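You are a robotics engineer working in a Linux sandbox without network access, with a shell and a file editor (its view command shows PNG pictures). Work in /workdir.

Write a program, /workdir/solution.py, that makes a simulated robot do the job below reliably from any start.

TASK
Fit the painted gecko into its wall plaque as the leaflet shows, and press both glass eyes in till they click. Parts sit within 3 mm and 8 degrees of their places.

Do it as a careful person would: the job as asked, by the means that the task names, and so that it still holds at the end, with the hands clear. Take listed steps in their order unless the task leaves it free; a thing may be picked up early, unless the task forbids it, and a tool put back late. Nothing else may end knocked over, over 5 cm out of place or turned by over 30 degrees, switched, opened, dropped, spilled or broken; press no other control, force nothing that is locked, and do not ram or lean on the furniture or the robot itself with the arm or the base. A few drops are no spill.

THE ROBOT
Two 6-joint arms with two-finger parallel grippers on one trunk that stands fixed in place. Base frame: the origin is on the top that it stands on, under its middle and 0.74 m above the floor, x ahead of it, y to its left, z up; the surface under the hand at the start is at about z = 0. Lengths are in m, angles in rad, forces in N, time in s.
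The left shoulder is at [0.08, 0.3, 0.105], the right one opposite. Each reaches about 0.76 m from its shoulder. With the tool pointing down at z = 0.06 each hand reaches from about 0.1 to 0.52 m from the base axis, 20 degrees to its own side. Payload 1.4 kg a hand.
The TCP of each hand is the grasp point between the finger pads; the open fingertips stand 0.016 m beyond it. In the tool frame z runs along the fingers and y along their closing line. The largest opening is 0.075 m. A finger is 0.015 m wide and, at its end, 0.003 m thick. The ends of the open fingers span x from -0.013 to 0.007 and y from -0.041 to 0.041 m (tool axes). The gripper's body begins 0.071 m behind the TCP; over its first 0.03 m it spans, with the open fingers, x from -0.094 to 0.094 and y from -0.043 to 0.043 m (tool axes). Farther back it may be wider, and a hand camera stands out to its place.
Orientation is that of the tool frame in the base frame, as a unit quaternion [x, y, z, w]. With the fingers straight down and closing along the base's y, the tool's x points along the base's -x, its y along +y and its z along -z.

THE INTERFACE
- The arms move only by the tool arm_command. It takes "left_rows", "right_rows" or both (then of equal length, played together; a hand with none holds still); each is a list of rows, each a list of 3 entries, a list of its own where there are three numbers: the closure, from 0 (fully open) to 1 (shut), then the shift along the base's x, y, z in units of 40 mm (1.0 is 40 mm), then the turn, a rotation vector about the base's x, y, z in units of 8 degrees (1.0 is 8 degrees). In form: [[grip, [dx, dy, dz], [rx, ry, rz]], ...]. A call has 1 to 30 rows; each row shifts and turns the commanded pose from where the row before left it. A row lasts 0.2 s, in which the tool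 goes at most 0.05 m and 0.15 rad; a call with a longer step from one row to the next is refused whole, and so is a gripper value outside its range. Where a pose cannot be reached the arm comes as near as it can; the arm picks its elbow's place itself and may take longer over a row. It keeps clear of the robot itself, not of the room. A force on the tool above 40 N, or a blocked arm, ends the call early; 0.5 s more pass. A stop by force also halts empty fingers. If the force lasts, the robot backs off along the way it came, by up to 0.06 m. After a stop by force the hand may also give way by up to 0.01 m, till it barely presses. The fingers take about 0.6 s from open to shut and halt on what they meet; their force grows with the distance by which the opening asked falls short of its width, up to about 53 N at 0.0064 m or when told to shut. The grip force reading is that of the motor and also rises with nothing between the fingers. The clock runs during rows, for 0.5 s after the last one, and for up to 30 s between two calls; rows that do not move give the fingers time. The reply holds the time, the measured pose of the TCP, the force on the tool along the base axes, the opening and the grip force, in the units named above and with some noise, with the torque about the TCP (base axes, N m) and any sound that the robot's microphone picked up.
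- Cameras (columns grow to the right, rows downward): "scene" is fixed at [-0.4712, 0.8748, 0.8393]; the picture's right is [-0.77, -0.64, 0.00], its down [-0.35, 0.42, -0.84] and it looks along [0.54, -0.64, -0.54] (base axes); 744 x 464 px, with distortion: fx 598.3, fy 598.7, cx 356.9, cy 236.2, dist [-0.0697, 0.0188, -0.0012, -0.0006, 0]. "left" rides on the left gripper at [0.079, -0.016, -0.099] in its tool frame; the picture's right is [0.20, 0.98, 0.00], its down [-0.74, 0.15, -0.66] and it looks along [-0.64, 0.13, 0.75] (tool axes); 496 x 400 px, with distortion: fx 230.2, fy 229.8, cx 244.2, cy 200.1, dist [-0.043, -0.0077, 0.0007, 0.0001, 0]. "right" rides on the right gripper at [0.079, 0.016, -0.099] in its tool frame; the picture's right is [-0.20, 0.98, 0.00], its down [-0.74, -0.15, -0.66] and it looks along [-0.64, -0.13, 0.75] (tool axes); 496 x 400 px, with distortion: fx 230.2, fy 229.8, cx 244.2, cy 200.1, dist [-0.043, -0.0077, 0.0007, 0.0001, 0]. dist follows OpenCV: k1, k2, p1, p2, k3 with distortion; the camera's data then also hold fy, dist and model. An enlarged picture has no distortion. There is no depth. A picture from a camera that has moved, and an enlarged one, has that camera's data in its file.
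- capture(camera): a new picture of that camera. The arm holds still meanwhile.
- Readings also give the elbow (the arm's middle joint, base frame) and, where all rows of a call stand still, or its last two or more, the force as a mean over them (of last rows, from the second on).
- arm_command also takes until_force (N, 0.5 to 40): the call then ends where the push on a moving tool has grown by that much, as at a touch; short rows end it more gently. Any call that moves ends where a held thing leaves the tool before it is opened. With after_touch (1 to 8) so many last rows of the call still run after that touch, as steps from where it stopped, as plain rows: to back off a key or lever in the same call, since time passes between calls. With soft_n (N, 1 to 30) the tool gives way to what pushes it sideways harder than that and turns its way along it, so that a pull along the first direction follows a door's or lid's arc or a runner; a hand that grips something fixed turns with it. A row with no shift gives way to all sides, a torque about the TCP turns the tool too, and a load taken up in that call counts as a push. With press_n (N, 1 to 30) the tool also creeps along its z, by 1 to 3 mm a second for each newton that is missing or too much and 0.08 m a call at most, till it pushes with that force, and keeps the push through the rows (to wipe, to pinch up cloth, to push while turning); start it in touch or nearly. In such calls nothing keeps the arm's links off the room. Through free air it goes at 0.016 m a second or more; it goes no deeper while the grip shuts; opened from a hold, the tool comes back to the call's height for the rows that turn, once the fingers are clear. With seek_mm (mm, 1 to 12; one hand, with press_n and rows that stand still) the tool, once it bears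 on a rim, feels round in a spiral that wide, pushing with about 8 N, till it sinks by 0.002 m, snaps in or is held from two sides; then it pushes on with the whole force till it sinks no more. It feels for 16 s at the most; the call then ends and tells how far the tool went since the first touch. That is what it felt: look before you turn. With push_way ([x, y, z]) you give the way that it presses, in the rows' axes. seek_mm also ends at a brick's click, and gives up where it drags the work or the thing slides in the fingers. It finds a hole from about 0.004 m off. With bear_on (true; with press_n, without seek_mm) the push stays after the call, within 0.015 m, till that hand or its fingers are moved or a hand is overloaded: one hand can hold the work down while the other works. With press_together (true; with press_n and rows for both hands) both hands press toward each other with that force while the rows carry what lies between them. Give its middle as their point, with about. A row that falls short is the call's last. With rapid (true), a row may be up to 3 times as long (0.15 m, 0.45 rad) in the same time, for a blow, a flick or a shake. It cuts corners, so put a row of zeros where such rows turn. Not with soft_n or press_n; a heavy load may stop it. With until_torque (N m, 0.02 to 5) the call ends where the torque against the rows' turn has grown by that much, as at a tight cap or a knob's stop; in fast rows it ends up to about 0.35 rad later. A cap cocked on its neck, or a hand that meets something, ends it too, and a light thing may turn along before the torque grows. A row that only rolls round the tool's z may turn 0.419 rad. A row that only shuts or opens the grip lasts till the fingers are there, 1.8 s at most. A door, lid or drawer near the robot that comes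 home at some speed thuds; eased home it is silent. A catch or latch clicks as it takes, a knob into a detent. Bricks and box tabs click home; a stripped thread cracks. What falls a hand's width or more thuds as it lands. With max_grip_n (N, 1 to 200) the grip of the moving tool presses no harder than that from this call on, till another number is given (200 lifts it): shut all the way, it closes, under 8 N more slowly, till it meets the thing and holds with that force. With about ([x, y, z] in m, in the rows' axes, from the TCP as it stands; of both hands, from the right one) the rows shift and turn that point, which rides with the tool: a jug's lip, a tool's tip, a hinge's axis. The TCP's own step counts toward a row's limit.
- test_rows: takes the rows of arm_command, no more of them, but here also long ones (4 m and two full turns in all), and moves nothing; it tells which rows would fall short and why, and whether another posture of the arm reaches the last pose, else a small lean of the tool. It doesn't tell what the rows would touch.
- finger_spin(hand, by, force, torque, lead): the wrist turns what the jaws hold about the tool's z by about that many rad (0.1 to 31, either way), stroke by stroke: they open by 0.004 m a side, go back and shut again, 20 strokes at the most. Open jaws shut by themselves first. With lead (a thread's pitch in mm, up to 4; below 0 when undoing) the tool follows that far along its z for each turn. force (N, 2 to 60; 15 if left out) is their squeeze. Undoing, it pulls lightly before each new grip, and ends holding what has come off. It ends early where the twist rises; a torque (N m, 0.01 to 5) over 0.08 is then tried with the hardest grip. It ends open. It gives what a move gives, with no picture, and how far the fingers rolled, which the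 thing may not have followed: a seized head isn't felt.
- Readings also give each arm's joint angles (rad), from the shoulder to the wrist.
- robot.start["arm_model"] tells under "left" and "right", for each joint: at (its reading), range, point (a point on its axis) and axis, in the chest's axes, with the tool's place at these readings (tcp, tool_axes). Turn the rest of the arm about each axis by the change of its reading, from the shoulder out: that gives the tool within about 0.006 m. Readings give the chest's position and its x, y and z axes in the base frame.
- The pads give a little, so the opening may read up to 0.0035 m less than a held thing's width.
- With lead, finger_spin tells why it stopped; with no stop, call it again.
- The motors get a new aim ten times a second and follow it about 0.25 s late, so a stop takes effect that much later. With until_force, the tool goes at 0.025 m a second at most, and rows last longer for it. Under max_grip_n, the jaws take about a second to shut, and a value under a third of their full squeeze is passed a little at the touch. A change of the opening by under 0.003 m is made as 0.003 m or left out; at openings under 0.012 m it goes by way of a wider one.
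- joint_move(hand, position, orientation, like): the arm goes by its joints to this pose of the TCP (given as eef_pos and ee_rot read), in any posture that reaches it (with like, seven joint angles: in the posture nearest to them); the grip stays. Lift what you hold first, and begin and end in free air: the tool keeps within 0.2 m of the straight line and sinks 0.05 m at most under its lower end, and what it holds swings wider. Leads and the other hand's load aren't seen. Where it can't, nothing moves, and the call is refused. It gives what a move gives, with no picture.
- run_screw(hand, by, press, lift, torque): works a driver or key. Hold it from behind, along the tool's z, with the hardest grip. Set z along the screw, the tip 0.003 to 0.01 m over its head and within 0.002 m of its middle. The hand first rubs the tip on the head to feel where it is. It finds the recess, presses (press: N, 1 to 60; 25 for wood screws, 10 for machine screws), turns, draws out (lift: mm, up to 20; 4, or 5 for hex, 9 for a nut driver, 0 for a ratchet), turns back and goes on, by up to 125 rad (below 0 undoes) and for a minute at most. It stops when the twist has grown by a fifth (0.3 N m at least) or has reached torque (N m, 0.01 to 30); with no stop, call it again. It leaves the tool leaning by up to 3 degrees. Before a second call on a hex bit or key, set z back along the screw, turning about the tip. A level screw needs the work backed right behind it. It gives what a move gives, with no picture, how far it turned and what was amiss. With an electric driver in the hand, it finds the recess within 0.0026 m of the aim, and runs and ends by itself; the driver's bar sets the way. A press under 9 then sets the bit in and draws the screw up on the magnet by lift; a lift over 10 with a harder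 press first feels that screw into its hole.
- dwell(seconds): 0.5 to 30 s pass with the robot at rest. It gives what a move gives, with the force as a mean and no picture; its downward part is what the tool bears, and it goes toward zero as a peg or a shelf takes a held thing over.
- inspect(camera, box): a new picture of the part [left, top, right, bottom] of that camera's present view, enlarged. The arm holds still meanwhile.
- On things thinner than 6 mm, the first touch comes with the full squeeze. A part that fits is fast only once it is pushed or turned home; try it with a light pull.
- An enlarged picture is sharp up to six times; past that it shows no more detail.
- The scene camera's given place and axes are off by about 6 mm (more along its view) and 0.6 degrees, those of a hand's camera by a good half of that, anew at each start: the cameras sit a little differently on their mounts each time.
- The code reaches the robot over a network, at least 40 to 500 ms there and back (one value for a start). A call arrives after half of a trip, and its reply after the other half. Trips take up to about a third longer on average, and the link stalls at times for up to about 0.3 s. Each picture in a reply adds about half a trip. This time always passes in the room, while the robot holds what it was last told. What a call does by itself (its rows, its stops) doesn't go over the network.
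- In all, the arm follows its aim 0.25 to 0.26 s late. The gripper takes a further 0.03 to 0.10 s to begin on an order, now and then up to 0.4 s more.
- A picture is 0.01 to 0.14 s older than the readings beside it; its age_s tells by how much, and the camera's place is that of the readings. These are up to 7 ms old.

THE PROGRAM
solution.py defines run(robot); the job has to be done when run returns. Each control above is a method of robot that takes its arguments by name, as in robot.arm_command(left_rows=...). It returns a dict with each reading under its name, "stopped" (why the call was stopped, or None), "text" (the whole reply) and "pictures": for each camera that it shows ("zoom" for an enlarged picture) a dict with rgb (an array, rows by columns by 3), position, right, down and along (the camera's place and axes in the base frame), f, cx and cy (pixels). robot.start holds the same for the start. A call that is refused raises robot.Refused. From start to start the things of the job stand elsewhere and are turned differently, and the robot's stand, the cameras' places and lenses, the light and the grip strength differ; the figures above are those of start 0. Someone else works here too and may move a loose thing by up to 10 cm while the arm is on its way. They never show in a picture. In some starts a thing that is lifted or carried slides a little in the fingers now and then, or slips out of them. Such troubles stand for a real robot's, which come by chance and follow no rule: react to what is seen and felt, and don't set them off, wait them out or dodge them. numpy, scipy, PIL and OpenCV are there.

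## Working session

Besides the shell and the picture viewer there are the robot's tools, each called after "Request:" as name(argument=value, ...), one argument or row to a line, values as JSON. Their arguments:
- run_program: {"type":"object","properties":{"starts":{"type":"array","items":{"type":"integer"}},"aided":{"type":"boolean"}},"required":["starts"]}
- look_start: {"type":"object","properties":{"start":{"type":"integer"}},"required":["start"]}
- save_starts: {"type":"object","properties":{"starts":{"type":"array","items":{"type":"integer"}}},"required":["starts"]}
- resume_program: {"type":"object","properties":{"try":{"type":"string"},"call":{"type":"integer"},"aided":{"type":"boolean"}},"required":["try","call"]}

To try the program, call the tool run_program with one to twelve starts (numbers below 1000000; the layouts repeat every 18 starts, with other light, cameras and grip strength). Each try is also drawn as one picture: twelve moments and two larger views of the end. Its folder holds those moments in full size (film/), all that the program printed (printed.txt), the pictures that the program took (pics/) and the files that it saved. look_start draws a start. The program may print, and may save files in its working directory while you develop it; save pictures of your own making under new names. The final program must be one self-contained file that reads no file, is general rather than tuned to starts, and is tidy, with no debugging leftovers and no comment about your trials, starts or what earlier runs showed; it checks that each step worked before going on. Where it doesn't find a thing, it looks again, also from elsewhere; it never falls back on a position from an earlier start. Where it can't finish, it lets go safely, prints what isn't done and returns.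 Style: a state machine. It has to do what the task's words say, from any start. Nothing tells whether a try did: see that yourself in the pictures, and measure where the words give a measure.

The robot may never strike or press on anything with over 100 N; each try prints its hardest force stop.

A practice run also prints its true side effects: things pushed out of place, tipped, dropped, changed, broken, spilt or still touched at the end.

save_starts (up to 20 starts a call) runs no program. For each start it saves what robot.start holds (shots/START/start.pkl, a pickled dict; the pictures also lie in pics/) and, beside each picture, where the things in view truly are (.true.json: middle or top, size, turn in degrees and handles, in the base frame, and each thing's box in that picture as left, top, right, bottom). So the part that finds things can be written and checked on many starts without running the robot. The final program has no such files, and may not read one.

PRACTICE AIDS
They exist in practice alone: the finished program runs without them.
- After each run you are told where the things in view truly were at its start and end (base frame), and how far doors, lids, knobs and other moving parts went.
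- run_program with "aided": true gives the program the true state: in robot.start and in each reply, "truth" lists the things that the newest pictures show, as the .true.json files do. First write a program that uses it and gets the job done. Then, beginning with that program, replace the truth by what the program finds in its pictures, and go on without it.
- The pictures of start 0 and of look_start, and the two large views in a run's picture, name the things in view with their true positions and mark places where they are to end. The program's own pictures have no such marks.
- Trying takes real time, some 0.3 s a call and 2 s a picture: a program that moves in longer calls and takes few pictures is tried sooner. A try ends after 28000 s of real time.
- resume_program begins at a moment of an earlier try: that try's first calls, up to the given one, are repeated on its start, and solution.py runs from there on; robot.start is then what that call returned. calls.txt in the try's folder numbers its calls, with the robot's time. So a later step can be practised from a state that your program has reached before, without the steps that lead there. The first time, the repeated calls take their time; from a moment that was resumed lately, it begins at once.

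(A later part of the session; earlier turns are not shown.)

```bash
cd /workdir; cat src/j_world.py
```

```text
# --------------------------------------------------------------------------------------
# What is known about the table, and how it is found out
# --------------------------------------------------------------------------------------

LEVELS = np.array([0, BOARD, 2 * HALF, BOARD + 2 * HALF])  # that something can lie on
LOOKING_PLACES = [(0.3, 0.3), (0.18, 0.15), (0.45, 0.2), (0.5, 0.42), (0.25, 0.48), (0.42, 0.03)]  # y outward


class World:
    def __init__(self, link):
        self.hands = [Hand(link, "left"), Hand(link, "right")]
        self.scene = Scene(link, self.hands)
        self.parts = [Part(name) for name in SHAPES]
        self.head = self.parts[1]
        self.eyes = [Eye(self.head), Eye(self.head)]
        self.plaque = Plaque(self.parts)
        self.calibration = None
        self.leaflet, self.boards = None, []
        self.holders = []  # the places on a board where eyes can stand
        self.bearing = None  # the tool's pose and the plaque's at the last close look at the plaque
        self.suspects = []  # where there is paint, but no part was recognised
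        self.setbacks = []  # hands and poses of the tool that did not work, and the cost of trying again
        self.overviews = []  # the wide pictures from before anything was moved

    def things(self):
        return self.parts + self.eyes

    # Getting about

    def go(self, hand, tool, beyond=()):
        """Bring a hand to a pose in free air, provided that it could go on to the poses beyond."""
        routes = Terrain(self, without=hand.held).routes(hand, hand.joints_for(tool))
        onward = [hand.joints_for(T) for T in beyond]
        route = next((route for route in itertools.islice(routes, 4) if hand.may_sweep(route + onward)), None)
        note("go", hand.name, tool[:3, 3], route and len(route))  # DEV
        if route is None:
            self.setbacks += [(hand, T, 20) for T in beyond]
            return False
        if not hand.sweep(route):
            self.setbacks += [(hand, T, 3) for T in beyond]
            hand.rise(0.02)
            return False
        return True

    def park(self, hand):
        for _ in range(3):
            if apart(hand.tool(), hand.parking)[0] < 0.04 or self.go(hand, hand.parking):
                return True
            hand.rise(0.03)
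        return False

    def travel(self, hand, tool, beyond=()):
        """Go to a pose with the other hand out of the way."""
        return all(self.park(other) for other in self.hands if other is not hand) and self.go(hand, tool, beyond)

    def visit(self, point, count, distance=0.2, hands=None):
        """Go to viewpoints round a point, one after the other, and yield the hand at each."""
        terrain = Terrain(self)
        for hand in hands or sorted(self.hands, key=lambda hand: norm(hand.tool()[:3, 3] - point)):
            tools = terrain.viewpoints(hand, point, distance)
            tools = tools if len(tools) else terrain.viewpoints(hand, point, distance + 0.08)
            for tool in spread_out(hand, tools, count + 4):
                if count and self.travel(hand, tool):
                    count -= 1
                    yield hand

    # Looking

    def look(self, camera, points=None, margin=0.02, at=None):
        """A picture in which the known things are marked, but for the one looked at."""
        view = camera.look(points, margin)
        for thing in self.things():
            if thing is not at and thing.pose is not None and all(thing is not hand.held for hand in self.hands):
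                thing.hide(view, view.hidden if thing in self.eyes else view.others, inv(view.pose) @ thing.pose)
        return view

    def without_leaflet(self, view):
        """Mask the leaflet, for the parts that are printed on it."""
        if self.leaflet is not None:
            view.hidden = view.hidden | leaflet_mask(view, self.leaflet, 0.03)
        return view

    def within_reach(self, point):
        return point[0] > 0.03 and min(norm(point - hand.base) for hand in self.hands) < 0.68

    def find_furniture(self):
        for view in self.overviews:
            view.camera.locate(view)
        leaflet = find_leaflet(self.overviews)
        self.leaflet = self.leaflet if leaflet is None else leaflet
        self.boards = find_boards(self.overviews, self.leaflet) or self.boards

    def find_plaque(self, view):
        """The plaque's fit in a picture of the whole table, wherever it lies."""
        fit = None
        if self.plaque.pose is not None:
            fit = self.plaque.follow(view, inv(view.pose) @ self.plaque.pose, 0.02, (0.03,) * 3 + (0.06,) * 3)
        return fit or self.plaque.recognise(view)

    def place_plaque(self, T):
        """Take a new pose for the plaque, and carry along what is fitted."""
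        self.plaque.pose = flat_pose(*T[:2, 3], HALF, yaw_of(T))
        for part in self.plaque.seated():
            part.pose = self.plaque.pose @ part.seat

    def sight_part(self, part, view, fit):
        T = view.pose @ fit.M
        if view.camera is self.scene:
            level = 0.013 if tilt_of(T) < 45 * DEG else 0.015
            T[:3, 3] = view.on_level(view.shows(T[:3, 3]), level)
        elif tilt_of(T) < 2 * DEG and not self.in_the_way(part):
            level = Terrain(self).ground[Terrain.cells(T[:3, 3])] + HALF
            if abs(T[2, 3] - level) < 0.005:
                self.calibration.add(view, fit.M, flat_pose(*T[:2, 3], level, yaw_of(T)))
                T = view.pose @ fit.M
        part.pose = levelled(T) if tilt_of(T) < 3 * DEG else T
        self.suspects = [point for point in self.suspects if norm(point - T[:3, 3]) > part.radius + 0.02]
        show(view, part, fit)  # DEV

    def sight_eye(self, eye, view, fit):
        """A picture tells the way to an eye better than its distance: use other views and its height."""
        T, origin = view.pose @ fit.M, view.pose[:3, 3]
        middle = apply(T, EYE_MIDDLE)
        ray = unit(middle - origin)
        along = np.outer(ray, ray)
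        scatter = (np.eye(3) - along) * view.camera.accuracy ** 2 + along * (0.03 * norm(middle - origin)) ** 2
        eye.sightings = [(point, other) for point, other in eye.sightings[-3:]
                         if (point - middle) @ np.linalg.solve(scatter + other, point - middle) < 20]
        eye.sightings.append((middle, scatter))
        weight = sum(ray @ np.linalg.solve(other, ray) for _, other in eye.sightings)
        distance = sum(ray @ np.linalg.solve(other, point - origin) for point, other in eye.sightings) / weight
        standing = tilt_of(T) < 45 * DEG
        levels = np.array([HOLDER_TOP, LEVELS[-1]]) if standing else LEVELS
        misses = levels + (EYE_MIDDLE[2] if standing else EYE_RADIUS) - (origin + distance * ray)[2]
        variance = ray[2] ** 2 / weight + 0.0008 ** 2
        spots = origin + np.outer(distance + misses * ray[2] / weight / variance, ray)
        ground = Terrain(self, without=eye).exact[Terrain.cells(spots)]
        odds = misses ** 2 / variance + 5 * (abs(np.maximum(ground, HOLDER_TOP * standing) - levels) > 0.003)
        axes = np.eye(3) if standing else rot_z(np.arctan2(-T[1, 2], -T[0, 2])) @ Eye.resting[:3, :3]
        eye.propped |= view.camera is not self.scene and tilt_of(T) > PROPPED
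        eye.pose = pose(axes, spots[odds.argmin()] - axes @ EYE_MIDDLE)
        if standing and odds.argmin() == 0:
            self.holders = [eye.pose[:3, 3]]
            for board in self.boards:  # the holders are a pair, one on each side of a board's middle
                spot = apply(inv(board), eye.pose[:3, 3])
                if (abs(spot[:2]) < BOARD_OUTLINE.max(0)).all():
                    self.holders.append(apply(board, spot * (-1, 1, 1)))
        for socket in self.free_sockets() if standing and self.head.seat is not None else ():
            if norm((apply(self.head.pose, socket) - eye.pose[:3, 3])[:2]) < 0.004:
                eye.sit_in(socket)
        show(view, eye, fit, "z %.4f miss %.1f" % (eye.pose[2, 3], misses[odds.argmin()] * 1e3))  # DEV

    def measure(self, hand, thing):
        """Look closely where a thing is thought to be. False if it is not there."""
        view = self.look(hand, apply(thing.pose, thing.corners), 0.02, at=thing)
        fit = thing.follow(view, inv(view.pose) @ thing.pose)
        if fit:
            (self.sight_eye if isinstance(thing, Eye) else self.sight_part)(thing, view, fit)
        else:  # DEV
            show(view, thing, None)  # DEV
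        return fit is not None

    def scan(self, camera):
        """Take a wide picture, and enlarge what in it may be a part or an eye not yet known there."""
        overview = self.look(camera)
        wide = self.without_leaflet(copy.copy(overview))
        for patch in green_patches(wide):
            middle = patch.mean(0)
            if not self.within_reach(middle):
                continue
            view = self.without_leaflet(camera.look(patch, 0.025))
            dots, explained = painted_dots(view), False
            for part in self.parts:
                fit = part.recognise(view, dots) if part.seat is None else None
                if fit:
                    self.sight_part(part, view, fit)
                    explained |= norm(part.pose[:3, 3] - middle) < part.radius
            if not explained and all(norm(point - middle) > 0.03 for point in self.suspects):
                self.suspects.append(middle)
                show(view, None, None, "suspect %s" % middle)  # DEV
        for point in [point for point in amber_spots(wide) if self.within_reach(point)][:5]:
            eye = next((eye for eye in self.eyes if eye.pose is None and eye.seat is None), None)
            if eye is None or self.eye_near(point, 0.02):
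                continue
            view = self.without_leaflet(camera.look(point[None], 0.03))
            fit = eye.recognise(view, point)
            if fit and not self.eye_near(view.on_level(view.pixels(apply(fit.M, EYE_MIDDLE)), 0.015), 0.02):
                self.sight_eye(eye, view, fit)
            else:  # DEV
                show(view, None, None, "no eye %s" % point)  # DEV
        if all(part.pose is not None for part in self.parts):
            self.suspects = []
        return overview

    def eye_near(self, point, distance):
        return any(eye.pose is not None and norm((eye.pose[:3, 3] - point)[:2]) < distance for eye in self.eyes)

    def outlooks(self, last):
        """Yield cameras at ever more places: round a thing's last place, then all over the table."""
        if last is not None:
            yield from self.visit(last, 2, 0.24)
        for hand in self.hands:
            self.park(hand)
        yield self.scene
        for point in list(self.suspects):
            yield from self.visit(point, 4)
        for count in (1, 3):
            for (x, y), hand in itertools.product(LOOKING_PLACES, self.hands):
                yield from self.visit(np.array([x, y * hand.side, 0]), count, 0.26, [hand])

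    def search(self, thing):
        """Scan till a thing that is not where it was thought to be is found."""
        last = None if thing.pose is None else thing.pose[:3, 3] * (1, 1, 0)
        thing.pose = thing.seat = None
        for camera in self.outlooks(last):
            self.scan(camera)
            if thing.pose is not None:
                return True
        return False

    def search_plaque(self):
        for camera in self.outlooks(None if self.plaque.pose is None else self.plaque.pose[:3, 3]):
            view = camera.look()
            fit = self.find_plaque(view)
            show(view, self.plaque, fit)  # DEV
            if fit:
                T = view.pose @ fit.M
                self.place_plaque(pose(T[:3, :3], view.on_level(view.shows(T[:3, 3]), HALF)))
                return True
        return False

    def measure_plaque(self, hand, view):
        """The plaque's pose as a hand's enlarged picture shows it, or else as a wide one does."""
        fit = None
        if self.bearing and np.less(apart(self.bearing[0], hand.tool()), (0.06, 0.15)).all():
            fit = self.plaque.track(view, inv(view.pose) @ self.bearing[1])
        fit = fit or self.plaque.follow(view, inv(view.pose) @ self.plaque.pose)
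        show(view, self.plaque, fit)  # DEV
        if fit is None:
            view = hand.look()
            fit = self.find_plaque(view)
            show(view, self.plaque, fit)  # DEV
        if fit is None:
            return None
        self.bearing = hand.tool(), view.pose @ fit.M
        self.place_plaque(view.pose @ fit.M)
        return view.pose @ fit.M

    def measure_held(self, hand, margin, *places):
        """Take a picture round what a hand holds and its places; measure how it lies in the fingers."""
        poses = np.array([hand.tool() @ hand.hold, *places])
        view = self.look(hand, apply(poses, hand.held.corners).reshape(-1, 3), margin)
        fit = hand.held.follow_held(view, inv(hand.mount) @ hand.hold)
        show(view, hand.held, fit)  # DEV
        if fit:
            note("hold change", untwist(inv(hand.hold) @ hand.mount @ fit.M) * MM)  # DEV
            hand.hold = hand.mount @ fit.M
        hand.held.pose = hand.tool() @ hand.hold
        hand.held.hide(view, view.hidden, inv(hand.mount) @ hand.hold)
        return view

    def check_part(self, hand, part):
        """Measure whether a part lies in its place. False if the picture does not tell."""
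        view = self.look(hand, apply(part.pose, part.corners), 0.035, at=part)
        fit = part.follow(view, inv(view.pose) @ part.pose)
        if fit is None:
            show(view, part, fit)  # DEV
            return False
        part.seat = None
        self.sight_part(part, view, fit)
        if apart(part.pose, self.plaque.pose @ part.place)[0] > 0.03:
            return True
        part.hide(view, view.others, fit.M)
        plaque = self.measure_plaque(hand, view)
        if plaque is None:
            return False
        seat, lens = inv(plaque) @ view.pose @ fit.M, (inv(plaque) @ view.pose)[:3, 3]
        note("SEAT raw", part.name, untwist(inv(part.place) @ seat) * MM)  # DEV
        stretch = (BOARD - lens[2]) / (seat[2, 3] - lens[2]) - 1  # a picture tells the distance least well
        seat = shifted(seat, stretch * (seat[:3, 3] - lens))
        offset = inv(part.place) @ seat
        note("SEAT", part.name, untwist(offset) * MM, stretch)  # DEV
        if abs(stretch) < 0.025 and norm(offset[:3, 3]) < 0.002 and np.ptp(apply(offset, part.sole)[:, 2]) < 0.004:
            part.seat = flat_pose(*seat[:2, 3], BOARD, yaw_of(seat))
            self.place_plaque(plaque)
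        return True

    def check_eye(self, hand, eye):
        """Measure how deep an eye is in its socket. False if the picture does not show it there."""
        view = self.look(hand, apply(eye.pose, eye.corners), 0.03, at=eye)
        bare = view.hidden.copy()
        eye.hide(view, view.hidden, inv(view.pose) @ eye.pose)
        head = self.head.follow(view, inv(view.pose) @ self.head.pose)
        show(view, self.head, head)  # DEV
        if head is None:
            return False
        view.hidden = bare
        socket = head.M @ pose(position=(*eye.seat[:2, 3], HALF))
        fit = eye.follow_seated(view, socket)
        show(view, eye, fit)  # DEV
        if fit is None:
            return False
        offset = inv(socket) @ fit.M
        note("EYE", untwist(offset) * MM, fit.counts, fit.shares)  # DEV
        eye.seat[2, 3] = HALF + offset[2, 3]
        return True

    def check(self, thing, hand):
        """Measure how a thing sits; a fault takes a second view to confirm. Give the hand that saw it, or None."""
        check, witness = self.check_eye if thing in self.eyes else self.check_part, None
        for hand in itertools.chain([hand], self.visit(thing.pose[:3, 3], 3, 0.18)):
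            if check(hand, thing):
                if witness or thing.seat is not None:
                    return hand
                witness = hand
        return witness

    def in_the_way(self, thing):
        """Whether a loose thing lies on the plaque's recess."""
        return thing.pose is not None and thing.seat is None and (
            depth_inside(RECESS, apply(inv(self.plaque.pose) @ thing.pose, thing.corners)[:, :2]).max() > -0.006)

    def free_sockets(self):
        taken = [eye.seat[:2, 3] for eye in self.eyes if eye.seat is not None]
        return SOCKETS[[all(norm(socket[:2] - spot) > 0.005 for spot in taken) for socket in SOCKETS]]
```

```bash
cd /workdir; cat src/k_job.py
```

```text
# --------------------------------------------------------------------------------------
# The job
# --------------------------------------------------------------------------------------

ENTRY = 0.006  # how far a part goes into the recess, and a peg into its hole
PATIENCE = 14  # attempts at one thing
PROBES = 0.0017 * grid(range(-3, 4), range(-1, 2))  # spots round a socket: along the view, and across


class State(Enum):
    PREPARE = auto()
    CALIBRATE = auto()
    SURVEY = auto()
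    CHOOSE = auto()
    SEARCH = auto()
    APPROACH = auto()
    GRASP = auto()
    CARRY = auto()
    ALIGN = auto()
    INSERT = auto()
    PEG = auto()
    REGAIN = auto()
    RETREAT = auto()
    SET_DOWN = auto()
    RELEASE = auto()
    CHECK = auto()
    PRESS = auto()
    VERIFY = auto()
    GIVE_UP = auto()
    DONE = auto()


class Job:
    """Each state is a method that does one step, checks it and gives the next state."""

    def __init__(self, robot):
        self.world = World(Link(robot))
        self.state = State.PREPARE
        self.thing, self.hand, self.move = None, None, None
        self.clearing = False  # whether the thing is only being taken out of another's way
        self.place = None  # where the thing is to go, in the plaque's frame
        self.target = None  # that place as the last picture showed it
        self.attempts = Counter()

    def run(self):
        while self.state is not State.DONE:
            checkpoint(self)  # DEV
            try:
                self.state = getattr(self, self.state.name.lower())()
            except Exception as error:
                note(traceback.format_exc()[-700:], loud=True)  # DEV
                print(f"{self.state.name} failed: {error!r}")
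                self.state = self.fallback()

    def fallback(self):
        """The state to go on from when one has broken down."""
        if self.state is State.GIVE_UP:
            return State.DONE
        self.attempts[self.state] += 1
        if self.attempts[self.state] > 3:
            return State.GIVE_UP
        if self.hand is None:
            return self.state
        return State.REGAIN if self.hand.held else State.RETREAT

    def weary(self):
        """Count an attempt at the thing, and tell whether it is one too many."""
        self.attempts[self.thing] += 1
        return self.attempts[self.thing] > PATIENCE

    def planner(self):
        world, thing = self.world, self.thing
        if self.clearing:
            seats = np.zeros((0, 4, 4))
        elif thing in world.eyes:
            seats = world.head.pose @ pose(position=world.free_sockets())[:, None] @ yaws(36)
        else:
            seats = world.plaque.pose @ thing.place
        return Planner(world, thing, seats.reshape(-1, 4, 4))

    # Getting to know the table

    def prepare(self):
        """Measure the cameras' mounts, move the arms out of the view and find the plaque."""
        world = self.world
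        world.overviews.append(world.scene.look())
        for hand in world.hands:
            for _ in range(6):
                if hand.find_mount():
                    break
                hand.nudge((-0.03, 0, 0))
            else:
                return State.GIVE_UP
            hand.sweep([hand.joints_for(hand.parking)])
        world.overviews.append(world.scene.look())
        world.find_furniture()
        return State.CALIBRATE if world.search_plaque() else State.GIVE_UP

    def calibrate(self):
        """Look at the plaque from many sides to learn where the hands truly are."""
        world = self.world
        first = world.plaque.pose
        world.calibration = Calibration(world.hands, first)
        for hand in world.hands[::-1]:
            tools = spread_out(hand, Terrain(world).viewpoints(hand, first[:3, 3], 0.25, 0.035), 6)
            for tool in sorted(tools, key=lambda tool: hand.side * hand.joints_for(tool)[5]):
                if world.travel(hand, tool):
                    view = hand.look()
                    world.overviews.append(view)
                    fit = world.find_plaque(view)
                    show(view, world.plaque, fit)  # DEV
                    if fit:
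                        world.calibration.add(view, fit.M)
                        world.place_plaque(world.calibration.plaque)
        world.scene.pose = world.plaque.pose @ inv(first) @ world.scene.pose
        world.find_furniture()
        return State.SURVEY

    def survey(self):
        """Find the parts and the eyes, each hand on its own side."""
        world = self.world
        for hand in world.hands:
            for x, y in LOOKING_PLACES[:2]:
                for _ in world.visit(np.array([x, y * hand.side, 0]), 1, 0.27, [hand]):
                    world.overviews.append(world.scan(hand))
        world.find_furniture()
        for thing in world.things():
            if thing.pose is None:
                world.search(thing)
        report(world)  # DEV
        return State.CHOOSE

    def choose(self):
        """Take the next thing in the leaflet's order, or first one that lies in its way."""
        world = self.world
        parts = [part for part in world.parts if part.seat is None]
        eyes = sorted((eye for eye in world.eyes if not eye.home),
                      key=lambda eye: (eye.seat is None, eye.pose is None or eye.standing()))
        if not parts + eyes:
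            return State.VERIFY
        obstacles = [thing for thing in (parts + eyes)[1:] if parts and world.in_the_way(thing)]
        self.thing, self.clearing = (obstacles + parts + eyes)[0], bool(obstacles)
        if self.weary():
            return State.GIVE_UP
        if self.thing.pose is None:
            return State.SEARCH
        return State.APPROACH if self.thing.seat is None else State.PRESS

    def search(self):
        """Look for the thing; if it is an eye that was in the head, make sure of the head first."""
        world = self.world
        if self.thing in world.eyes and self.thing.seat is not None:
            if not world.check(world.head, self.hand):
                self.thing = world.head
            elif world.head.seat is None:
                return State.CHOOSE
        return State.CHOOSE if world.search(self.thing) else State.GIVE_UP

    # Taking a thing

    def approach(self):
        """Plan, go near and look; plan anew until the hand is where the plan wants it."""
        world, looks, self.hand = self.world, 0, None
        for _ in range(40):
            move = self.move = self.planner().plan()
            note("plan", self.thing.name, move and describe(move))  # DEV
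            if move is None or looks > 4:
                break
            hover = shifted(move.pick, HOVER * UP + 0.025 * move.pick[:3, 0] * (1, 1, 0))
            if move.hand.leeway(hover) < 0.03:
                hover = raised(move.pick, HOVER)
            if self.hand is move.hand and np.less(apart(move.hand.tool(), hover), (0.02, 0.1 + 0.05 * looks)).all():
                return State.GRASP
            move.hand.opening = WIDEST
            if world.travel(move.hand, hover, [move.pick]):
                self.hand, looks = move.hand, looks + 1
                if not world.measure(self.hand, self.thing):
                    break
        return State.SEARCH

    def grasp(self):
        """Look once more from close by, come down and shut the fingers."""
        world, thing, hand, move = self.world, self.thing, self.hand, self.move
        hand.opening = min(move.grip.width + 2 * move.gap, WIDEST)
        before = thing.pose
        arrived = hand.move(raised(move.pick, 0.02))
        if not world.measure(hand, thing):
            note("second look failed")  # DEV
        pick = thing.pose @ inv(before) @ move.pick
        note("correction", untwist(inv(move.pick) @ pick) * MM)  # DEV
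        if apart(pick, move.pick)[0] > 0.008 or apart(pick, move.pick)[1] > 0.2:
            hand.rise()
            return State.CHOOSE
        lying = thing in world.eyes and not thing.standing()
        arrived = arrived and self.descend(pick, 0.01 * lying)
        if arrived and lying:  # it is so low that the fingertips feel for the ground under it
            hand.press(3, rows=8)
            note("ground", (hand.tool() - pick)[:3, 3] * 1e3, hand.read("force"))  # DEV
            pick = raised(pick, 0.3 * (hand.tool()[2, 3] - pick[2, 3] + 0.001))
        note("at pick", (hand.tool() - pick)[:3, 3] * 1e3, untwist(inv(pick) @ hand.tool()) * MM)  # DEV
        if arrived and self.shut(pick):
            hand.held, hand.link.clicked = thing, False
            hand.rise()
            world.measure_held(hand, 0.02)
            return State.CARRY
        world.setbacks.append((hand, pick, 2))
        hand.rise()
        return State.CHOOSE

    def descend(self, pick, height):
        self.hand.settle(raised(pick, 0.02), 0.0012)
        return (self.hand.nudge((height - 0.02) * UP, step=0.006)
                and self.hand.settle(raised(pick, height), 0.0012, 3) < 0.005)

    def shut(self, pick):
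        """Shut the fingers, and again a little higher if they catch something wider, such as a holder."""
        hand, grip = self.hand, self.move.grip
        for _ in range(2):
            miss = untwist(inv(hand.tool()) @ pick) * (1, 0, 1, 0, 1, 0)  # the pads take out the rest
            hand.hold = twist(miss) @ inv(grip.tool)
            hand.open_to(0)
            note("width", hand.width(), grip.width)  # DEV
            excess = hand.width() - grip.width
            if -0.0055 < excess < 0.003:
                return True
            hand.open_to(grip.width + max(excess, 0) + 2 * self.move.gap)
            if excess < 0 or self.thing in self.world.parts:
                break
            pick = raised(pick, 0.0025)
            hand.settle(pick)
        return False

    def carry(self):
        """Bring the thing over its place or, if this grip cannot fit it, over a free spot."""
        hand = self.hand
        for _ in range(8):
            if hand.empty():
                return State.REGAIN
            grip = Grip(inv(hand.hold), self.move.grip.width, 0, self.move.grip.fitting_cost)
            move = self.move = self.planner().onward(hand, grip)
            note("onward", describe(move))  # DEV
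            if not np.isfinite(move.cost):
                break
            tool = move.goal @ grip.tool
            if self.world.travel(hand, raised(tool, 0.04), [tool]):
                self.place, self.target = inv(self.world.plaque.pose) @ move.goal, None
                return State.ALIGN if move.final else State.SET_DOWN
        self.move.goal, self.move.final = hand.tool() @ hand.hold, False
        return State.SET_DOWN

    # Fitting it

    def offset(self):
        """The held thing's pose in the frame of its place, from one picture. None if either has strayed."""
        world, hand = self.world, self.hand
        if hand.empty():
            return None
        view = world.measure_held(hand, 0.03, self.move.goal)
        if self.target is None or unit(view.pose[:3, 3] - self.target[:3, 3])[2] > 0.25:  # not too flat a view
            plaque = world.measure_plaque(hand, view)
            if plaque is None:
                return None
            self.target = plaque @ self.place
        offset = inv(self.target) @ self.thing.pose
        note("offset", untwist(offset) * MM, "F", hand.read("force"), "lag", (hand.aim - hand.reading())[:3, 3] * 1e3)  # DEV
        slipped = apart(inv(hand.hold), self.move.grip.tool)[1] > 8 * DEG
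        return None if slipped or apart(self.target, self.move.goal)[0] > 0.012 else offset

    def correction(self, point):
        """The tool's shift and turn that set the held thing straight at a point over its place."""
        tool, goal = self.hand.tool(), self.target @ pose(position=point) @ inv(self.hand.hold)
        return goal[:3, 3] - tool[:3, 3], rotvec(goal @ inv(tool))

    def aside(self):
        """The way, in the plaque's frame, that leads off a part's fitted neighbours."""
        part, way = self.thing, np.zeros(3)
        for other in self.world.plaque.seated() if part in self.world.parts else ():
            gaps, _ = KDTree(apply(other.seat, at_height(other.rim, 0))[:, :2]).query(part.rim + part.place[:2, 3])
            way[:2] -= part.outward[gaps < 0.003].sum(0)
        return unit(way)

    def align(self):
        """Come down a little beside the neighbours, to just above the rim."""
        for height in (0.019, 0.0095):
            if self.offset() is None or not self.hand.tap(*self.correction(0.003 * self.aside() + height * UP)):
                return State.REGAIN
        return State.PEG if self.thing in self.world.eyes else State.INSERT

    def insert(self):
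        """Tap and correct till a part has gone in all round, then lower it."""
        hand = self.hand
        for tap in range(14):
            offset = self.offset()
            if offset is None or offset[2, 3] > 0.013:
                return State.REGAIN
            height = offset[2, 3]
            if apply(offset, self.thing.sole)[:, 2].max() < ENTRY - 0.0013:
                hand.nudge(-(height + 0.001) * UP, step=0.003)
                break
            shift, turn = self.correction(height * UP)
            sink = height - 0.002 if tap == 0 else 0.001 * (abs(height - ENTRY) > 0.0007)
            gain = 1.0 if tap < 2 else 0.6
            if not hand.tap(gain * shift - sink * UP, gain * turn, 0.0015 * self.target[:3, :3] @ self.aside()):
                return State.REGAIN
        note("TAPS", self.thing.name, hand.name, tap, loud=tap > 5)  # DEV
        return State.RELEASE

    def hover(self, point):
        """Tap in free air till the held thing rests at a point over its place."""
        for _ in range(4):
            offset = self.offset()
            if offset is None or norm((offset[:3, 3] - point) * (1, 1, 0.4)) < 0.0006:
                return offset is not None
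            shift, turn = self.correction(point)
            if not self.hand.tap(0.8 * shift, 0.6 * turn):
                return False
        return True

    def position(self):
        """The held thing's shift from its place, by the readings."""
        return (self.hand.tool() @ self.hand.hold - self.target)[:3, 3]

    def height(self):
        return (self.hand.tool() @ self.hand.hold)[2, 3]

    def probes(self):
        """Spots round a socket, the likeliest first: the flatter the view, the more doubt there is along it."""
        x, y, _ = unit((self.target - self.hand.tool() @ self.hand.mount)[:3, 3])
        order = np.argsort(norm(PROBES / (1 + 2 * np.hypot(x, y), 1)), kind="stable")
        return at_height(PROBES[order[:9]], 0) @ rot_z(np.arctan2(y, x)).T

    def peg(self):
        """Feel for the head's top beside a socket, then try spots till the eye's peg sinks in deeper."""
        hand = self.hand
        home = hand.aim[:3, 3] - self.position()
        beside = self.planner().touchdown(hand, self.target)
        for height in (ENTRY + 0.004, ENTRY - 0.004):
            hand.nudge(home + beside + height * UP - hand.aim[:3, 3], step=0.002)
        rim = self.height()
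        note("RIM", self.position() * 1e3, hand.read("force"))  # DEV
        for spot in self.probes():
            spot = spot + (rim + 0.003 - self.target[2, 3]) * UP
            hand.tap(home + spot - hand.aim[:3, 3], np.zeros(3))
            if not self.hover(spot @ self.target[:3, :3]):
                return State.REGAIN
            home = hand.aim[:3, 3] - self.position()
            at = self.position()  # DEV
            hand.nudge((rim - 0.0045 - self.height()) * UP, step=0.002)
            for radius in (0.0015, 0.003):
                note("  landed", self.position() * 1e3, (self.height() - rim) * 1e3, hand.read("force"))  # DEV
                if self.height() > rim - 0.0025:
                    hand.wiggle(radius)
            note("PEG", hand.name, spot[:2] * 1e3, "at", at * 1e3, "to", self.position() * 1e3, (self.height() - rim) * 1e3)  # DEV
            if self.height() < rim - 0.0017:
                return State.RELEASE
        self.move.grip.fitting_cost += 3
        return State.REGAIN

    def regain(self):
        """Back off after the thing has slipped or fallen, or the plaque has moved."""
        world, hand = self.world, self.hand
        note("REGAIN", self.thing.name, hand.width(), loud=True)  # DEV
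        hand.rise(0.03)
        if hand.empty():
            self.thing.pose, hand.held = hand.tool() @ hand.hold, None
            hand.open_to(WIDEST)
            return State.SEARCH
        if self.weary():
            return State.GIVE_UP
        self.move.grip.fitting_cost += 1
        if world.measure_plaque(hand, world.measure_held(hand, 0.05)) is None and not world.search_plaque():
            return State.GIVE_UP
        return State.CARRY

    def retreat(self):
        self.hand.open_to(WIDEST)
        self.hand.rise()
        return State.CHOOSE

    def lower(self, hand):
        """Bring what a hand holds straight down onto what is under it."""
        terrain = Terrain(self.world, without=hand.held)
        points = np.r_[hand.load(), finger_points(hand.width()), HOUSING]
        landing = raised(hand.tool(), -terrain.headroom(terrain.exact, hand.tool(), points) - 0.0015)
        if hand.nudge(landing[:3, 3] - hand.tool()[:3, 3], step=0.006):
            hand.settle(landing, 0.002, 2)

    def set_down(self):
        if self.hand.empty():
            return State.REGAIN
        self.world.measure_held(self.hand, 0.02)
        self.hand.nudge(np.zeros(3), rotvec(self.move.goal @ inv(self.thing.pose)))
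        self.lower(self.hand)
        return State.RELEASE

    def let_go(self, hand):
        hand.held.pose, hand.held = hand.tool() @ hand.hold, None
        hand.open_to(hand.width() + 0.009)
        hand.nudge(-0.012 * hand.tool()[:3, 2], step=0.006)
        hand.rise(0.035)
        hand.open_to(WIDEST)

    def release(self):
        world, thing = self.world, self.thing
        self.let_go(self.hand)
        if thing in world.eyes:
            thing.sightings, thing.propped = [], False
            if self.move.final:
                thing.sit_in((inv(world.head.seat) @ self.place)[:3, 3])
                thing.home = self.hand.link.clicked
        return State.CHECK

    def check(self):
        """See where the thing has come to rest."""
        world = self.world
        found = world.check(self.thing, self.hand) if self.move.final else world.measure(self.hand, self.thing)
        if self.thing.seat is not None:
            world.setbacks = []
        return State.CHOOSE if found or self.hand.link.clicked else State.SEARCH

    def press(self):
        """Push a seated eye home with the shut fingertips."""
        world, eye = self.world, self.thing
        hand, tool = self.planner().pressing()
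        hand.opening = 0
        if not world.travel(hand, raised(tool, 0.02), [tool]):
            return State.CHOOSE
        tool = inv(world.plaque.pose) @ tool
        for height in (0.008, 0.003):
            plaque = world.measure_plaque(hand, world.look(hand, apply(eye.pose, eye.corners), 0.045))
            if plaque is None or apart(plaque @ tool, hand.tool())[0] > 0.03:
                hand.rise()
                return State.CHOOSE if world.search_plaque() else State.GIVE_UP
            note("press offset", (hand.tool() - plaque @ tool)[:3, 3] * 1e3)  # DEV
            hand.nudge((raised(plaque @ tool, height) - hand.tool())[:3, 3], step=0.004)
        hand.nudge(-0.004 * UP, step=0.002)
        hand.link.clicked = False
        hand.push_home(0.1 * unit((world.head.pose - eye.pose)[:3, 3] * (1, 1, 0)) - UP)
        hand.rise()
        hand.open_to(WIDEST)
        if not hand.link.clicked and not world.check(eye, hand):
            return State.SEARCH
        eye.presses += 1
        eye.home = hand.link.clicked or eye.presses > 2 and eye.seat[2, 3] < HALF + 0.0005
        return State.CHOOSE

    # Ending

    def verify(self):
        """Measure every part once more, then take the hands away."""
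        world = self.world
        hand = next(world.visit(world.plaque.pose[:3, 3], 1, 0.22), self.hand)
        for part in world.parts:
            hand = world.check(part, hand)
            if hand is None:
                self.thing = part
                return State.SEARCH
        if any(part.seat is None for part in world.parts):
            return State.CHOOSE
        for hand in world.hands:
            world.park(hand)
        print("The gecko is in its plaque and both eyes are pressed home.")
        return State.DONE

    def give_up(self):
        world = self.world
        for hand in world.hands:
            if hand.held:
                self.lower(hand)
                self.let_go(hand)
            world.park(hand)
        undone = [part.name for part in world.parts if part.seat is None]
        undone += [eye.name for eye in world.eyes if not eye.home]
        print("Stopped. Not fitted:", ", ".join(undone))
        return State.DONE


def run(robot):
    return dev_run(robot)  # DEV
    Job(robot).run()
```

```bash
cd /workdir; cat src/d_parts.py src/f_eyes.py
```

```text
# --------------------------------------------------------------------------------------
# The gecko's parts: recognised by their painted dots, measured by dots and outline
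# --------------------------------------------------------------------------------------

GREEN = 0.02  # from here on View.green is the gecko's paint


def upright_edges(points, normals, z, *measuring):
    normals = at_height(normals, 0)
    return Edges(at_height(points, z), np.cross(UP, normals), normals, *measuring)


def triangles(points, neighbours, reach):
    """Counter-clockwise triples of points near each other that do not lie on a line."""
    distances = norm(points[:, None] - points)
    found = set()
    for i, row in enumerate(distances):
        near = [j for j in np.argsort(row)[1:neighbours + 1] if row[j] < reach]
        found.update(tuple(sorted((i, j, k))) for j, k in itertools.combinations(near, 2))
    triples = np.array(sorted(found), int).reshape(-1, 3)
    areas = np.linalg.det(points[triples[:, 1:]] - points[triples[:, :1]])
    triples[areas < 0] = triples[areas < 0, ::-1]
    return triples[abs(areas) > 3e-5]


def painted_dots(view):
    """The pixels of the yellow and orange spots that have green paint, or its glare, round them."""
    paint = (view.green > GREEN) & (view.hidden == 0)
    if paint.sum() < 30:
        return np.zeros((0, 2))
    spots = view.on_level(np.argwhere(paint)[::7, ::-1], 0.02) - view.pose[:3, 3]
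    scale = view.focal[0] / np.percentile(spots @ view.pose[:3, 2], 10)
    size = int(np.clip(0.005 * scale, 3, 30)) * 2 + 1
    disc = cv2.getStructuringElement(cv2.MORPH_ELLIPSE, (size, size))
    paint = (view.green > 0.3 * GREEN) & (cv2.dilate(paint.astype(np.uint8), disc, iterations=2) > 0)
    pixels = []
    for image in (view.warm - view.leaf, -2000 * np.clip(view.green, -GREEN, 0.6 * GREEN)):
        bright = cv2.morphologyEx(image, cv2.MORPH_TOPHAT, disc)
        local = cv2.dilate(bright, np.ones((size // 2 | 1,) * 2, np.uint8))
        labels, _ = ndimage.label((bright > np.maximum(14, 0.5 * local)) & (view.hidden == 0))
        for label, box in enumerate(ndimage.find_objects(labels), 1):
            box = tuple(slice(max(span.start - 3, 0), span.stop + 3) for span in box)
            spot = labels[box] == label
            if spot.sum() < max(3, (0.001 * scale) ** 2) or not paint[box].any():
                continue
            ring = ndimage.binary_dilation(spot, iterations=3) & ~ndimage.binary_dilation(spot)
            if paint[box][ring].mean() > 0.6 and paint[box][spot].mean() < 0.7:
                pixel = np.add(ndimage.center_of_mass(bright[box] * spot), (box[0].start, box[1].start))[::-1]
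                if all(norm(pixel - other) > 0.002 * scale for other in pixels):
                    pixels.append(pixel)
    return np.array(pixels).reshape(-1, 2)


class Part:
    """One piece of the gecko; pose is where it was last seen, seat where it lies in the plaque."""

    resting = pose(position=HALF * UP)

    def __init__(self, name):
        place, self.outline, dots = map(millimetres, SHAPES[name])
        self.name, self.pose, self.seat = name, None, None
        self.place = pose(position=(*place[0], BOARD))
        self.dots, self.radii = dots[:, :2], dots[:, 2]
        self.rim, self.outward = along_outline(self.outline, 0.0015)
        self.radius = norm(self.outline).max()
        self.sole = at_height(self.outline, 0)
        self.corners = np.r_[at_height(self.outline, HALF), at_height(self.outline, -HALF)]
        self.cloud = np.vstack([at_height(filled(self.outline, 0.0015), z) for z in (HALF, -HALF)]
                               + [at_height(self.rim, z) for z in np.linspace(-HALF, HALF, 11)])
        self.rings = (self.dots[:, None] + self.radii[:, None, None] * circle(12)).reshape(-1, 2)
        self.inward = np.tile(-circle(12), (len(dots), 1))
        triples = triangles(self.dots, 7, 0.06)
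        self.triples = np.vstack([np.roll(triples, k, 1) for k in range(3)])

    def alike(self):
        return self.pose[None]

    def hide(self, view, mask, M):
        view.fill_prism(mask, M, self.outline, -HALF, HALF)

    def skyline(self, view, M, paint):
        """Which points of the top's outline have nothing green behind them."""
        beyond = self.rim + self.outward * max(0.0012, 2.5 * M[2, 3] / view.focal[0])
        away = ((inv(M)[:2, 3] - self.rim) * self.outward).sum(1) < 0
        return away & view.open_at(view.pixels(apply(M, at_height(beyond, HALF))), paint)

    def own_skyline(self, view, M):
        paint = view.others.copy()
        self.hide(view, paint, M)
        return self.skyline(view, M, paint)

    def edges(self, view, M):
        sky = self.own_skyline(view, M)
        return [upright_edges(self.rings, self.inward, HALF, view.red, 14, 0.3),
                upright_edges(self.rim[sky], -self.outward[sky], HALF - 0.0004, view.leaf, 12, 0.7)]

    def landmarks(self, view, plaque, paint):
        """The dots and the outline of the fitted part in the plaque's frame, but for those lost in glare."""
        M, groups = plaque @ self.seat, []
        sky = self.skyline(view, M, paint)
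        for points, normals, side, z, *measuring in (
                (self.rings, self.inward, -1, HALF, view.red, 14, 0.6),
                (self.rim[sky], -self.outward[sky], 1, HALF - 0.0004, view.leaf, 12, 1.0)):
            beside = view.pixels(apply(M, at_height(points + side * 0.0012 * normals, HALF)))
            keep = view.sample(view.green, beside) > GREEN
            groups.append(upright_edges(apply(self.seat, at_height(points[keep], 0))[:, :2],
                                        normals[keep] @ self.seat[:2, :2].T, BOARD + z, *measuring))
        return groups

    def best_of(self, view, poses):
        """Of many similar poses, the one whose paint and dots match the picture best."""
        inside = (self.rim - 0.0015 * self.outward)[::2]
        inside = inside[(norm(inside[:, None] - self.dots) > self.radii + 0.001).all(1)]
        outside = (self.rim + 0.002 * self.outward)[self.own_skyline(view, poses[len(poses) // 2])][::2]
        weights = np.r_[np.ones(len(inside)), -np.ones(len(outside)), np.full(len(self.dots), -6)]
        image = blur(np.clip(view.green / GREEN - 0.8, -1, 1), 0.0004 * view.focal[0] / poses[0, 2, 3])
        probes = at_height(np.r_[inside, outside, self.dots], HALF)
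        return poses[score_poses(view, image, poses, probes, weights).argmax()]

    def refine(self, view, M, spread=(0.01,) * 3 + (0.3,) * 3):
        """The fit from a close guess, or None unless dots and outline, or many dots, agree."""
        fit = fit_edges(view, lambda M: self.edges(view, M), M, (0.002, 0.0015, 0.001, 0.0007), M, spread)
        dots, outline = fit.shares
        both = fit.counts[0] >= 20 and fit.counts[1] >= 10 and dots > 0.7 and outline > 0.55
        return fit if both or fit.counts[0] >= 44 and dots > 0.92 else None

    def follow(self, view, M, reach=0.006):
        """The fit from a guess that may be off by some millimetres and degrees."""
        if not view.faces(M):
            return None
        poses = slid_poses(M, reach, 0.001, np.arange(-9, 10, 3) * DEG)
        return self.refine(view, self.best_of(view, poses)) or self.recognise(view, painted_dots(view))

    def follow_held(self, view, M):
        return self.follow(view, M, 0.004)

    def matches(self, view, spots):
        """Likely pairings of the dots with spots on a level, from triangles that fit rigidly."""
        seen = triangles(spots, 4, 0.05)
        if not len(seen):
            return
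        own = np.linalg.inv(self.dots[self.triples[:, 1:]] - self.dots[self.triples[:, :1]])
        maps = own[:, None] @ (spots[seen[:, 1:]] - spots[seen[:, :1]])
        rays = unit(at_height(spots[seen[:, 0]], 0.02) - view.pose[:3, 3])[:, :2]
        metric = maps @ (np.eye(2) - rays[:, :, None] * rays[:, None]) @ maps.swapaxes(-1, -2)
        least, most = np.moveaxis(np.sqrt(abs(np.linalg.eigvalsh(metric))), -1, 0)
        i, j = np.nonzero((abs(most - 1) < 0.2) & (least > 0.25))
        if not len(i):
            return
        offsets = self.dots - self.dots[self.triples[i, :1]]
        misses, nearest = KDTree(spots).query(offsets @ maps[i, j] + spots[seen[j, :1]])
        merit = np.maximum(1 - (misses / (0.0015 + 0.04 * norm(offsets))) ** 2, 0)
        tried = set()
        for k in np.argsort(0.5 * abs(most[i, j] - 1) - merit.sum(1))[:40]:
            paired = np.flatnonzero(merit[k] > 0)
            key = (*paired, *nearest[k, paired])
            if len(paired) >= max(3, min(len(self.dots) // 2 + 1, 7)) and key not in tried:
                tried.add(key)
                yield paired, nearest[k, paired]

    def recognise(self, view, pixels):
        """Find the part anywhere in the picture by the pattern of the dots at these pixels."""
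        if len(pixels) < 3:
            return None
        rays = view.rays(pixels)
        ideal = rays[:, :2] / rays[:, 2:]
        paint = np.clip(view.green / GREEN - 0.8, -1, 1)
        inside = at_height(self.rim - 0.002 * self.outward, HALF)
        guesses = []
        for own, seen in itertools.islice(self.matches(view, view.on_level(pixels, 0.02)[:, :2]), 12):
            lens = (at_height(self.dots[own], 0), ideal[seen], np.eye(3), None)
            if len(own) == 3:
                _, turns, shifts = cv2.solveP3P(*lens, flags=cv2.SOLVEPNP_AP3P)
            else:
                _, turns, shifts, _ = cv2.solvePnPGeneric(*lens, flags=cv2.SOLVEPNP_IPPE)
            for turn, shift in zip(turns, shifts):
                M = twist(np.r_[shift.ravel(), turn.ravel()]) @ pose(position=-HALF * UP)
                if np.isfinite(M).all() and -0.04 < (view.pose @ M)[2, 3] < 0.12:
                    covered = score_poses(view, paint, M[None], inside, np.ones(len(inside)))[0]
                    guesses.append((len(own) / len(self.dots) + covered / len(inside), M))
        guesses.sort(key=lambda guess: -guess[0])
        fits = [self.refine(view, M) for merit, M in guesses[:4] if merit > 0.8]
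        return max(filter(None, fits), key=lambda fit: sum(fit.shares), default=None)


# --------------------------------------------------------------------------------------
# The glass eyes. An eye's frame has its origin under the glass and z towards the pupil.
# --------------------------------------------------------------------------------------

def turned(profile):
    """Points on the surface that a list of radii and heights in mm sweeps round z."""
    return np.vstack([at_height(radius * circle(20), z) for radius, z in millimetres(profile)])


GLASS = turned("6,0 5.95,6.5 4.85,9 2.5,10.7")
PEG = turned("2.3,0 2.3,-4.7 1.3,-6")
PUPIL = turned("2.7,10.5 2.7,11")
EYE_RADIUS, EYE_TOP = 0.006, 0.011
EYE_MIDDLE = np.array([0, 0, 0.005])
HOLDER_RADIUS, HOLDER_TOP = 0.012, 0.018
PROPPED = 103 * DEG  # tilted further, an eye lies with its peg up on something


def silhouette(view, M, points, *measuring):
    """The edges of a convex thing as the camera sees it, with normals pointing inward."""
    hull = points[cv2.convexHull(view.pixels(apply(M, points)).astype(np.float32), returnPoints=False)[:, 0]]
    sides = np.roll(hull, -1, 0) - hull
    rays = unit(hull - inv(M)[:3, 3])
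    ends = np.cumsum(norm(np.cross(sides, rays)))
    stations = np.arange(0.0003, ends[-1], 0.0006)
    side = np.searchsorted(ends, stations)
    spots = hull[side] + sides[side] * (1 - (ends[side] - stations) / np.diff(ends, prepend=0)[side])[:, None]
    normals = unit(np.cross(sides[side], rays[side]))
    normals *= np.sign(((points.mean(0) - spots) * normals).sum(1))[:, None]
    return Edges(spots, unit(sides[side]), normals, *measuring)


def amber_spots(view):
    """Where on the table something small and amber shows, the most striking first."""
    amber, reached = from_above(view, view.amber, 0.015)
    paint, _ = from_above(view, (view.green > GREEN).astype(np.float32), 0.015)
    amber = np.where(reached, amber, 0)
    peaks = (blur(amber, 1.0) - np.maximum(blur(amber, 4), 0.25)) * (blur(paint, 2) < 0.25)
    found = np.argwhere((peaks == cv2.dilate(peaks, np.ones((7, 7), np.uint8))) & (peaks > 0.07))
    found = found[np.argsort(-peaks[tuple(found.T)])]
    return at_height(CORNER + found[:, ::-1] * CELL, 0.015)


class Eye:
    """One glass eye; pose is where it was last seen, seat where it stands in the head."""

    name, radius = "eye", 0.011
    resting = pose(rot_y(-88 * DEG), EYE_RADIUS * UP)
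    corners, sole = np.r_[GLASS, PEG], np.zeros((1, 3))
    cloud = np.linspace(corners, EYE_MIDDLE, 6).reshape(-1, 3)

    def __init__(self, head):
        self.head, self.pose = head, None
        self.sightings, self.propped = [], False

    @property
    def pose(self):
        if self.seat is None:
            return self.loose_pose
        return None if self.head.pose is None else self.head.pose @ self.seat

    @pose.setter
    def pose(self, T):
        self.loose_pose, self.seat, self.home, self.presses = T, None, False, 0

    def sit_in(self, socket):
        self.seat = pose(position=socket + 0.0014 * UP)

    def standing(self):
        return tilt_of(self.pose) < 45 * DEG

    def alike(self):
        """The poses that the eye's turning round its own axis allows a grip to start from."""
        return self.pose @ yaws(24 if self.standing() else 1)

    @staticmethod
    def hide(view, mask, M):
        view.fill_hull(mask, apply(M, np.r_[GLASS, PEG]))

    @staticmethod
    def edges(view, M, peg):
        """The outlines of the glass, of the pupil where it borders on the glass, and of the peg."""
        def covered(points, mask):
            mask = mask.copy()
            view.fill_hull(mask, apply(M, points))
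            return mask

        nothing = np.zeros_like(view.hidden)
        facing = unit(inv(M)[:3, 3])[2] > 0.15
        stem = covered(PEG, view.hidden) if peg else view.hidden
        glass = covered(GLASS * 1.1 - (0, 0, 0.0005), view.hidden)
        beyond = view.hidden | (1 - covered(GLASS * 0.94 + (0, 0, 0.0003), nothing))
        return [silhouette(view, M, GLASS, view.amber, 0.06, 0.6, covered(PUPIL * (1.2, 1.2, 1), stem) if facing else stem),
                silhouette(view, M, PUPIL, -view.red, 20, 0.3, beyond if facing else 1 - nothing),
                silhouette(view, M, PEG, view.amber, 0.04, 1.5, glass if peg else 1 - nothing)]

    def refine(self, view, M, spread, peg=True):
        """The fit from a close guess, or None unless the glass and the pupil agree."""
        rough = fit_edges(view, lambda M: self.edges(view, M, peg)[::2], M, (0.004, 0.003, 0.002), M, spread)
        fit = fit_edges(view, lambda M: self.edges(view, M, peg), rough.M, (0.0015, 0.001, 0.0007, 0.0007), M, spread)
        pupil = fit.counts[1] < 6 or fit.shares[1] > 0.6
        agreeing = np.dot(fit.counts[:2], fit.shares[:2]) > 0.7 * sum(fit.counts[:2])
        return fit if pupil and agreeing and fit.counts[0] > 5 and fit.count > 16 else None

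    def best_of(self, view, starts):
        def merit(fit):
            return np.dot(fit.counts, 2 * np.array(fit.shares) - 1) - 8 * (tilt_of(view.pose @ fit.M) > PROPPED)

        return max(filter(None, (self.refine(view, *start) for start in starts)), key=merit, default=None)

    def follow(self, view, M):
        return self.recognise(view, apply(view.pose @ M, EYE_MIDDLE)) if view.faces(M) else None

    def follow_held(self, view, M):
        """The fit between the pads. The picture tells neither its distance nor its lean, which are kept."""
        ray = unit(inv(M)[:3, 3] * (1, 0, 1))
        stiffness = np.diag(1 / np.array([0.003, 0.0002, 0.003, 0.005, 0.001, 0.001]) ** 2)
        stiffness[:3, :3] += np.outer(ray, ray) / 0.00005 ** 2
        slips = [M @ pose(position=np.cross(ray, (0, slip, 0))) for slip in (0, -0.006, -0.003, 0.003, 0.006)]
        fit = self.best_of(view, [(slip, stiffness) for slip in slips])
        return fit if fit and (apart(fit.M, M)[0] < 0.001 or fit.shares[0] > 0.5) else None

    def follow_seated(self, view, socket):
        """The fit with the peg in a socket, at any depth."""
        spread = (0.00002, 0.00002, 0.005, 0.002, 0.002, 0.001)
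        return self.best_of(view, [(socket @ pose(position=z * UP), spread, False) for z in (0, 0.002, 0.004)])

    def recognise(self, view, point):
        """Fit an eye, standing or lying any way round, to the amber nearest to a point."""
        seen = apply(inv(view.pose), point)
        scale = view.focal[0] / seen[2]
        rows, columns = np.indices(view.amber.shape)
        distance = norm(np.dstack([columns, rows]) - view.pixels(seen)) / scale
        merit = blur(np.clip(view.amber - 0.3, 0, 0.25) * (view.hidden == 0), 0.003 * scale)
        row, column = np.unravel_index((merit * np.exp(-(distance / 0.04) ** 2)).argmax(), merit.shape)
        middle = view.on_level((column, row), point[2])
        starts = [(np.eye(3), (0.02, 0.02, 0.01, 0.03, 0.03, 0.03), False)]
        starts += [(rot_z(yaw * DEG) @ rot_y(-tilt * DEG), (0.01, 0.02, 0.02, 0.4, 0.03, 0.03), True)
                   for tilt in (88, 115) for yaw in range(0, 360, 30)]
        fit = self.best_of(view, [(inv(view.pose) @ pose(axes, middle - axes @ EYE_MIDDLE), spread, peg)
                                  for axes, spread, peg in starts])
        if fit is None or fit.counts[0] < 25:
            return None
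        inside = view.pixels(apply(fit.M, EYE_MIDDLE + at_height(0.004 * circle(12), 0)))
        return fit if np.median(view.sample(view.amber, inside)) > 0.38 else None
```

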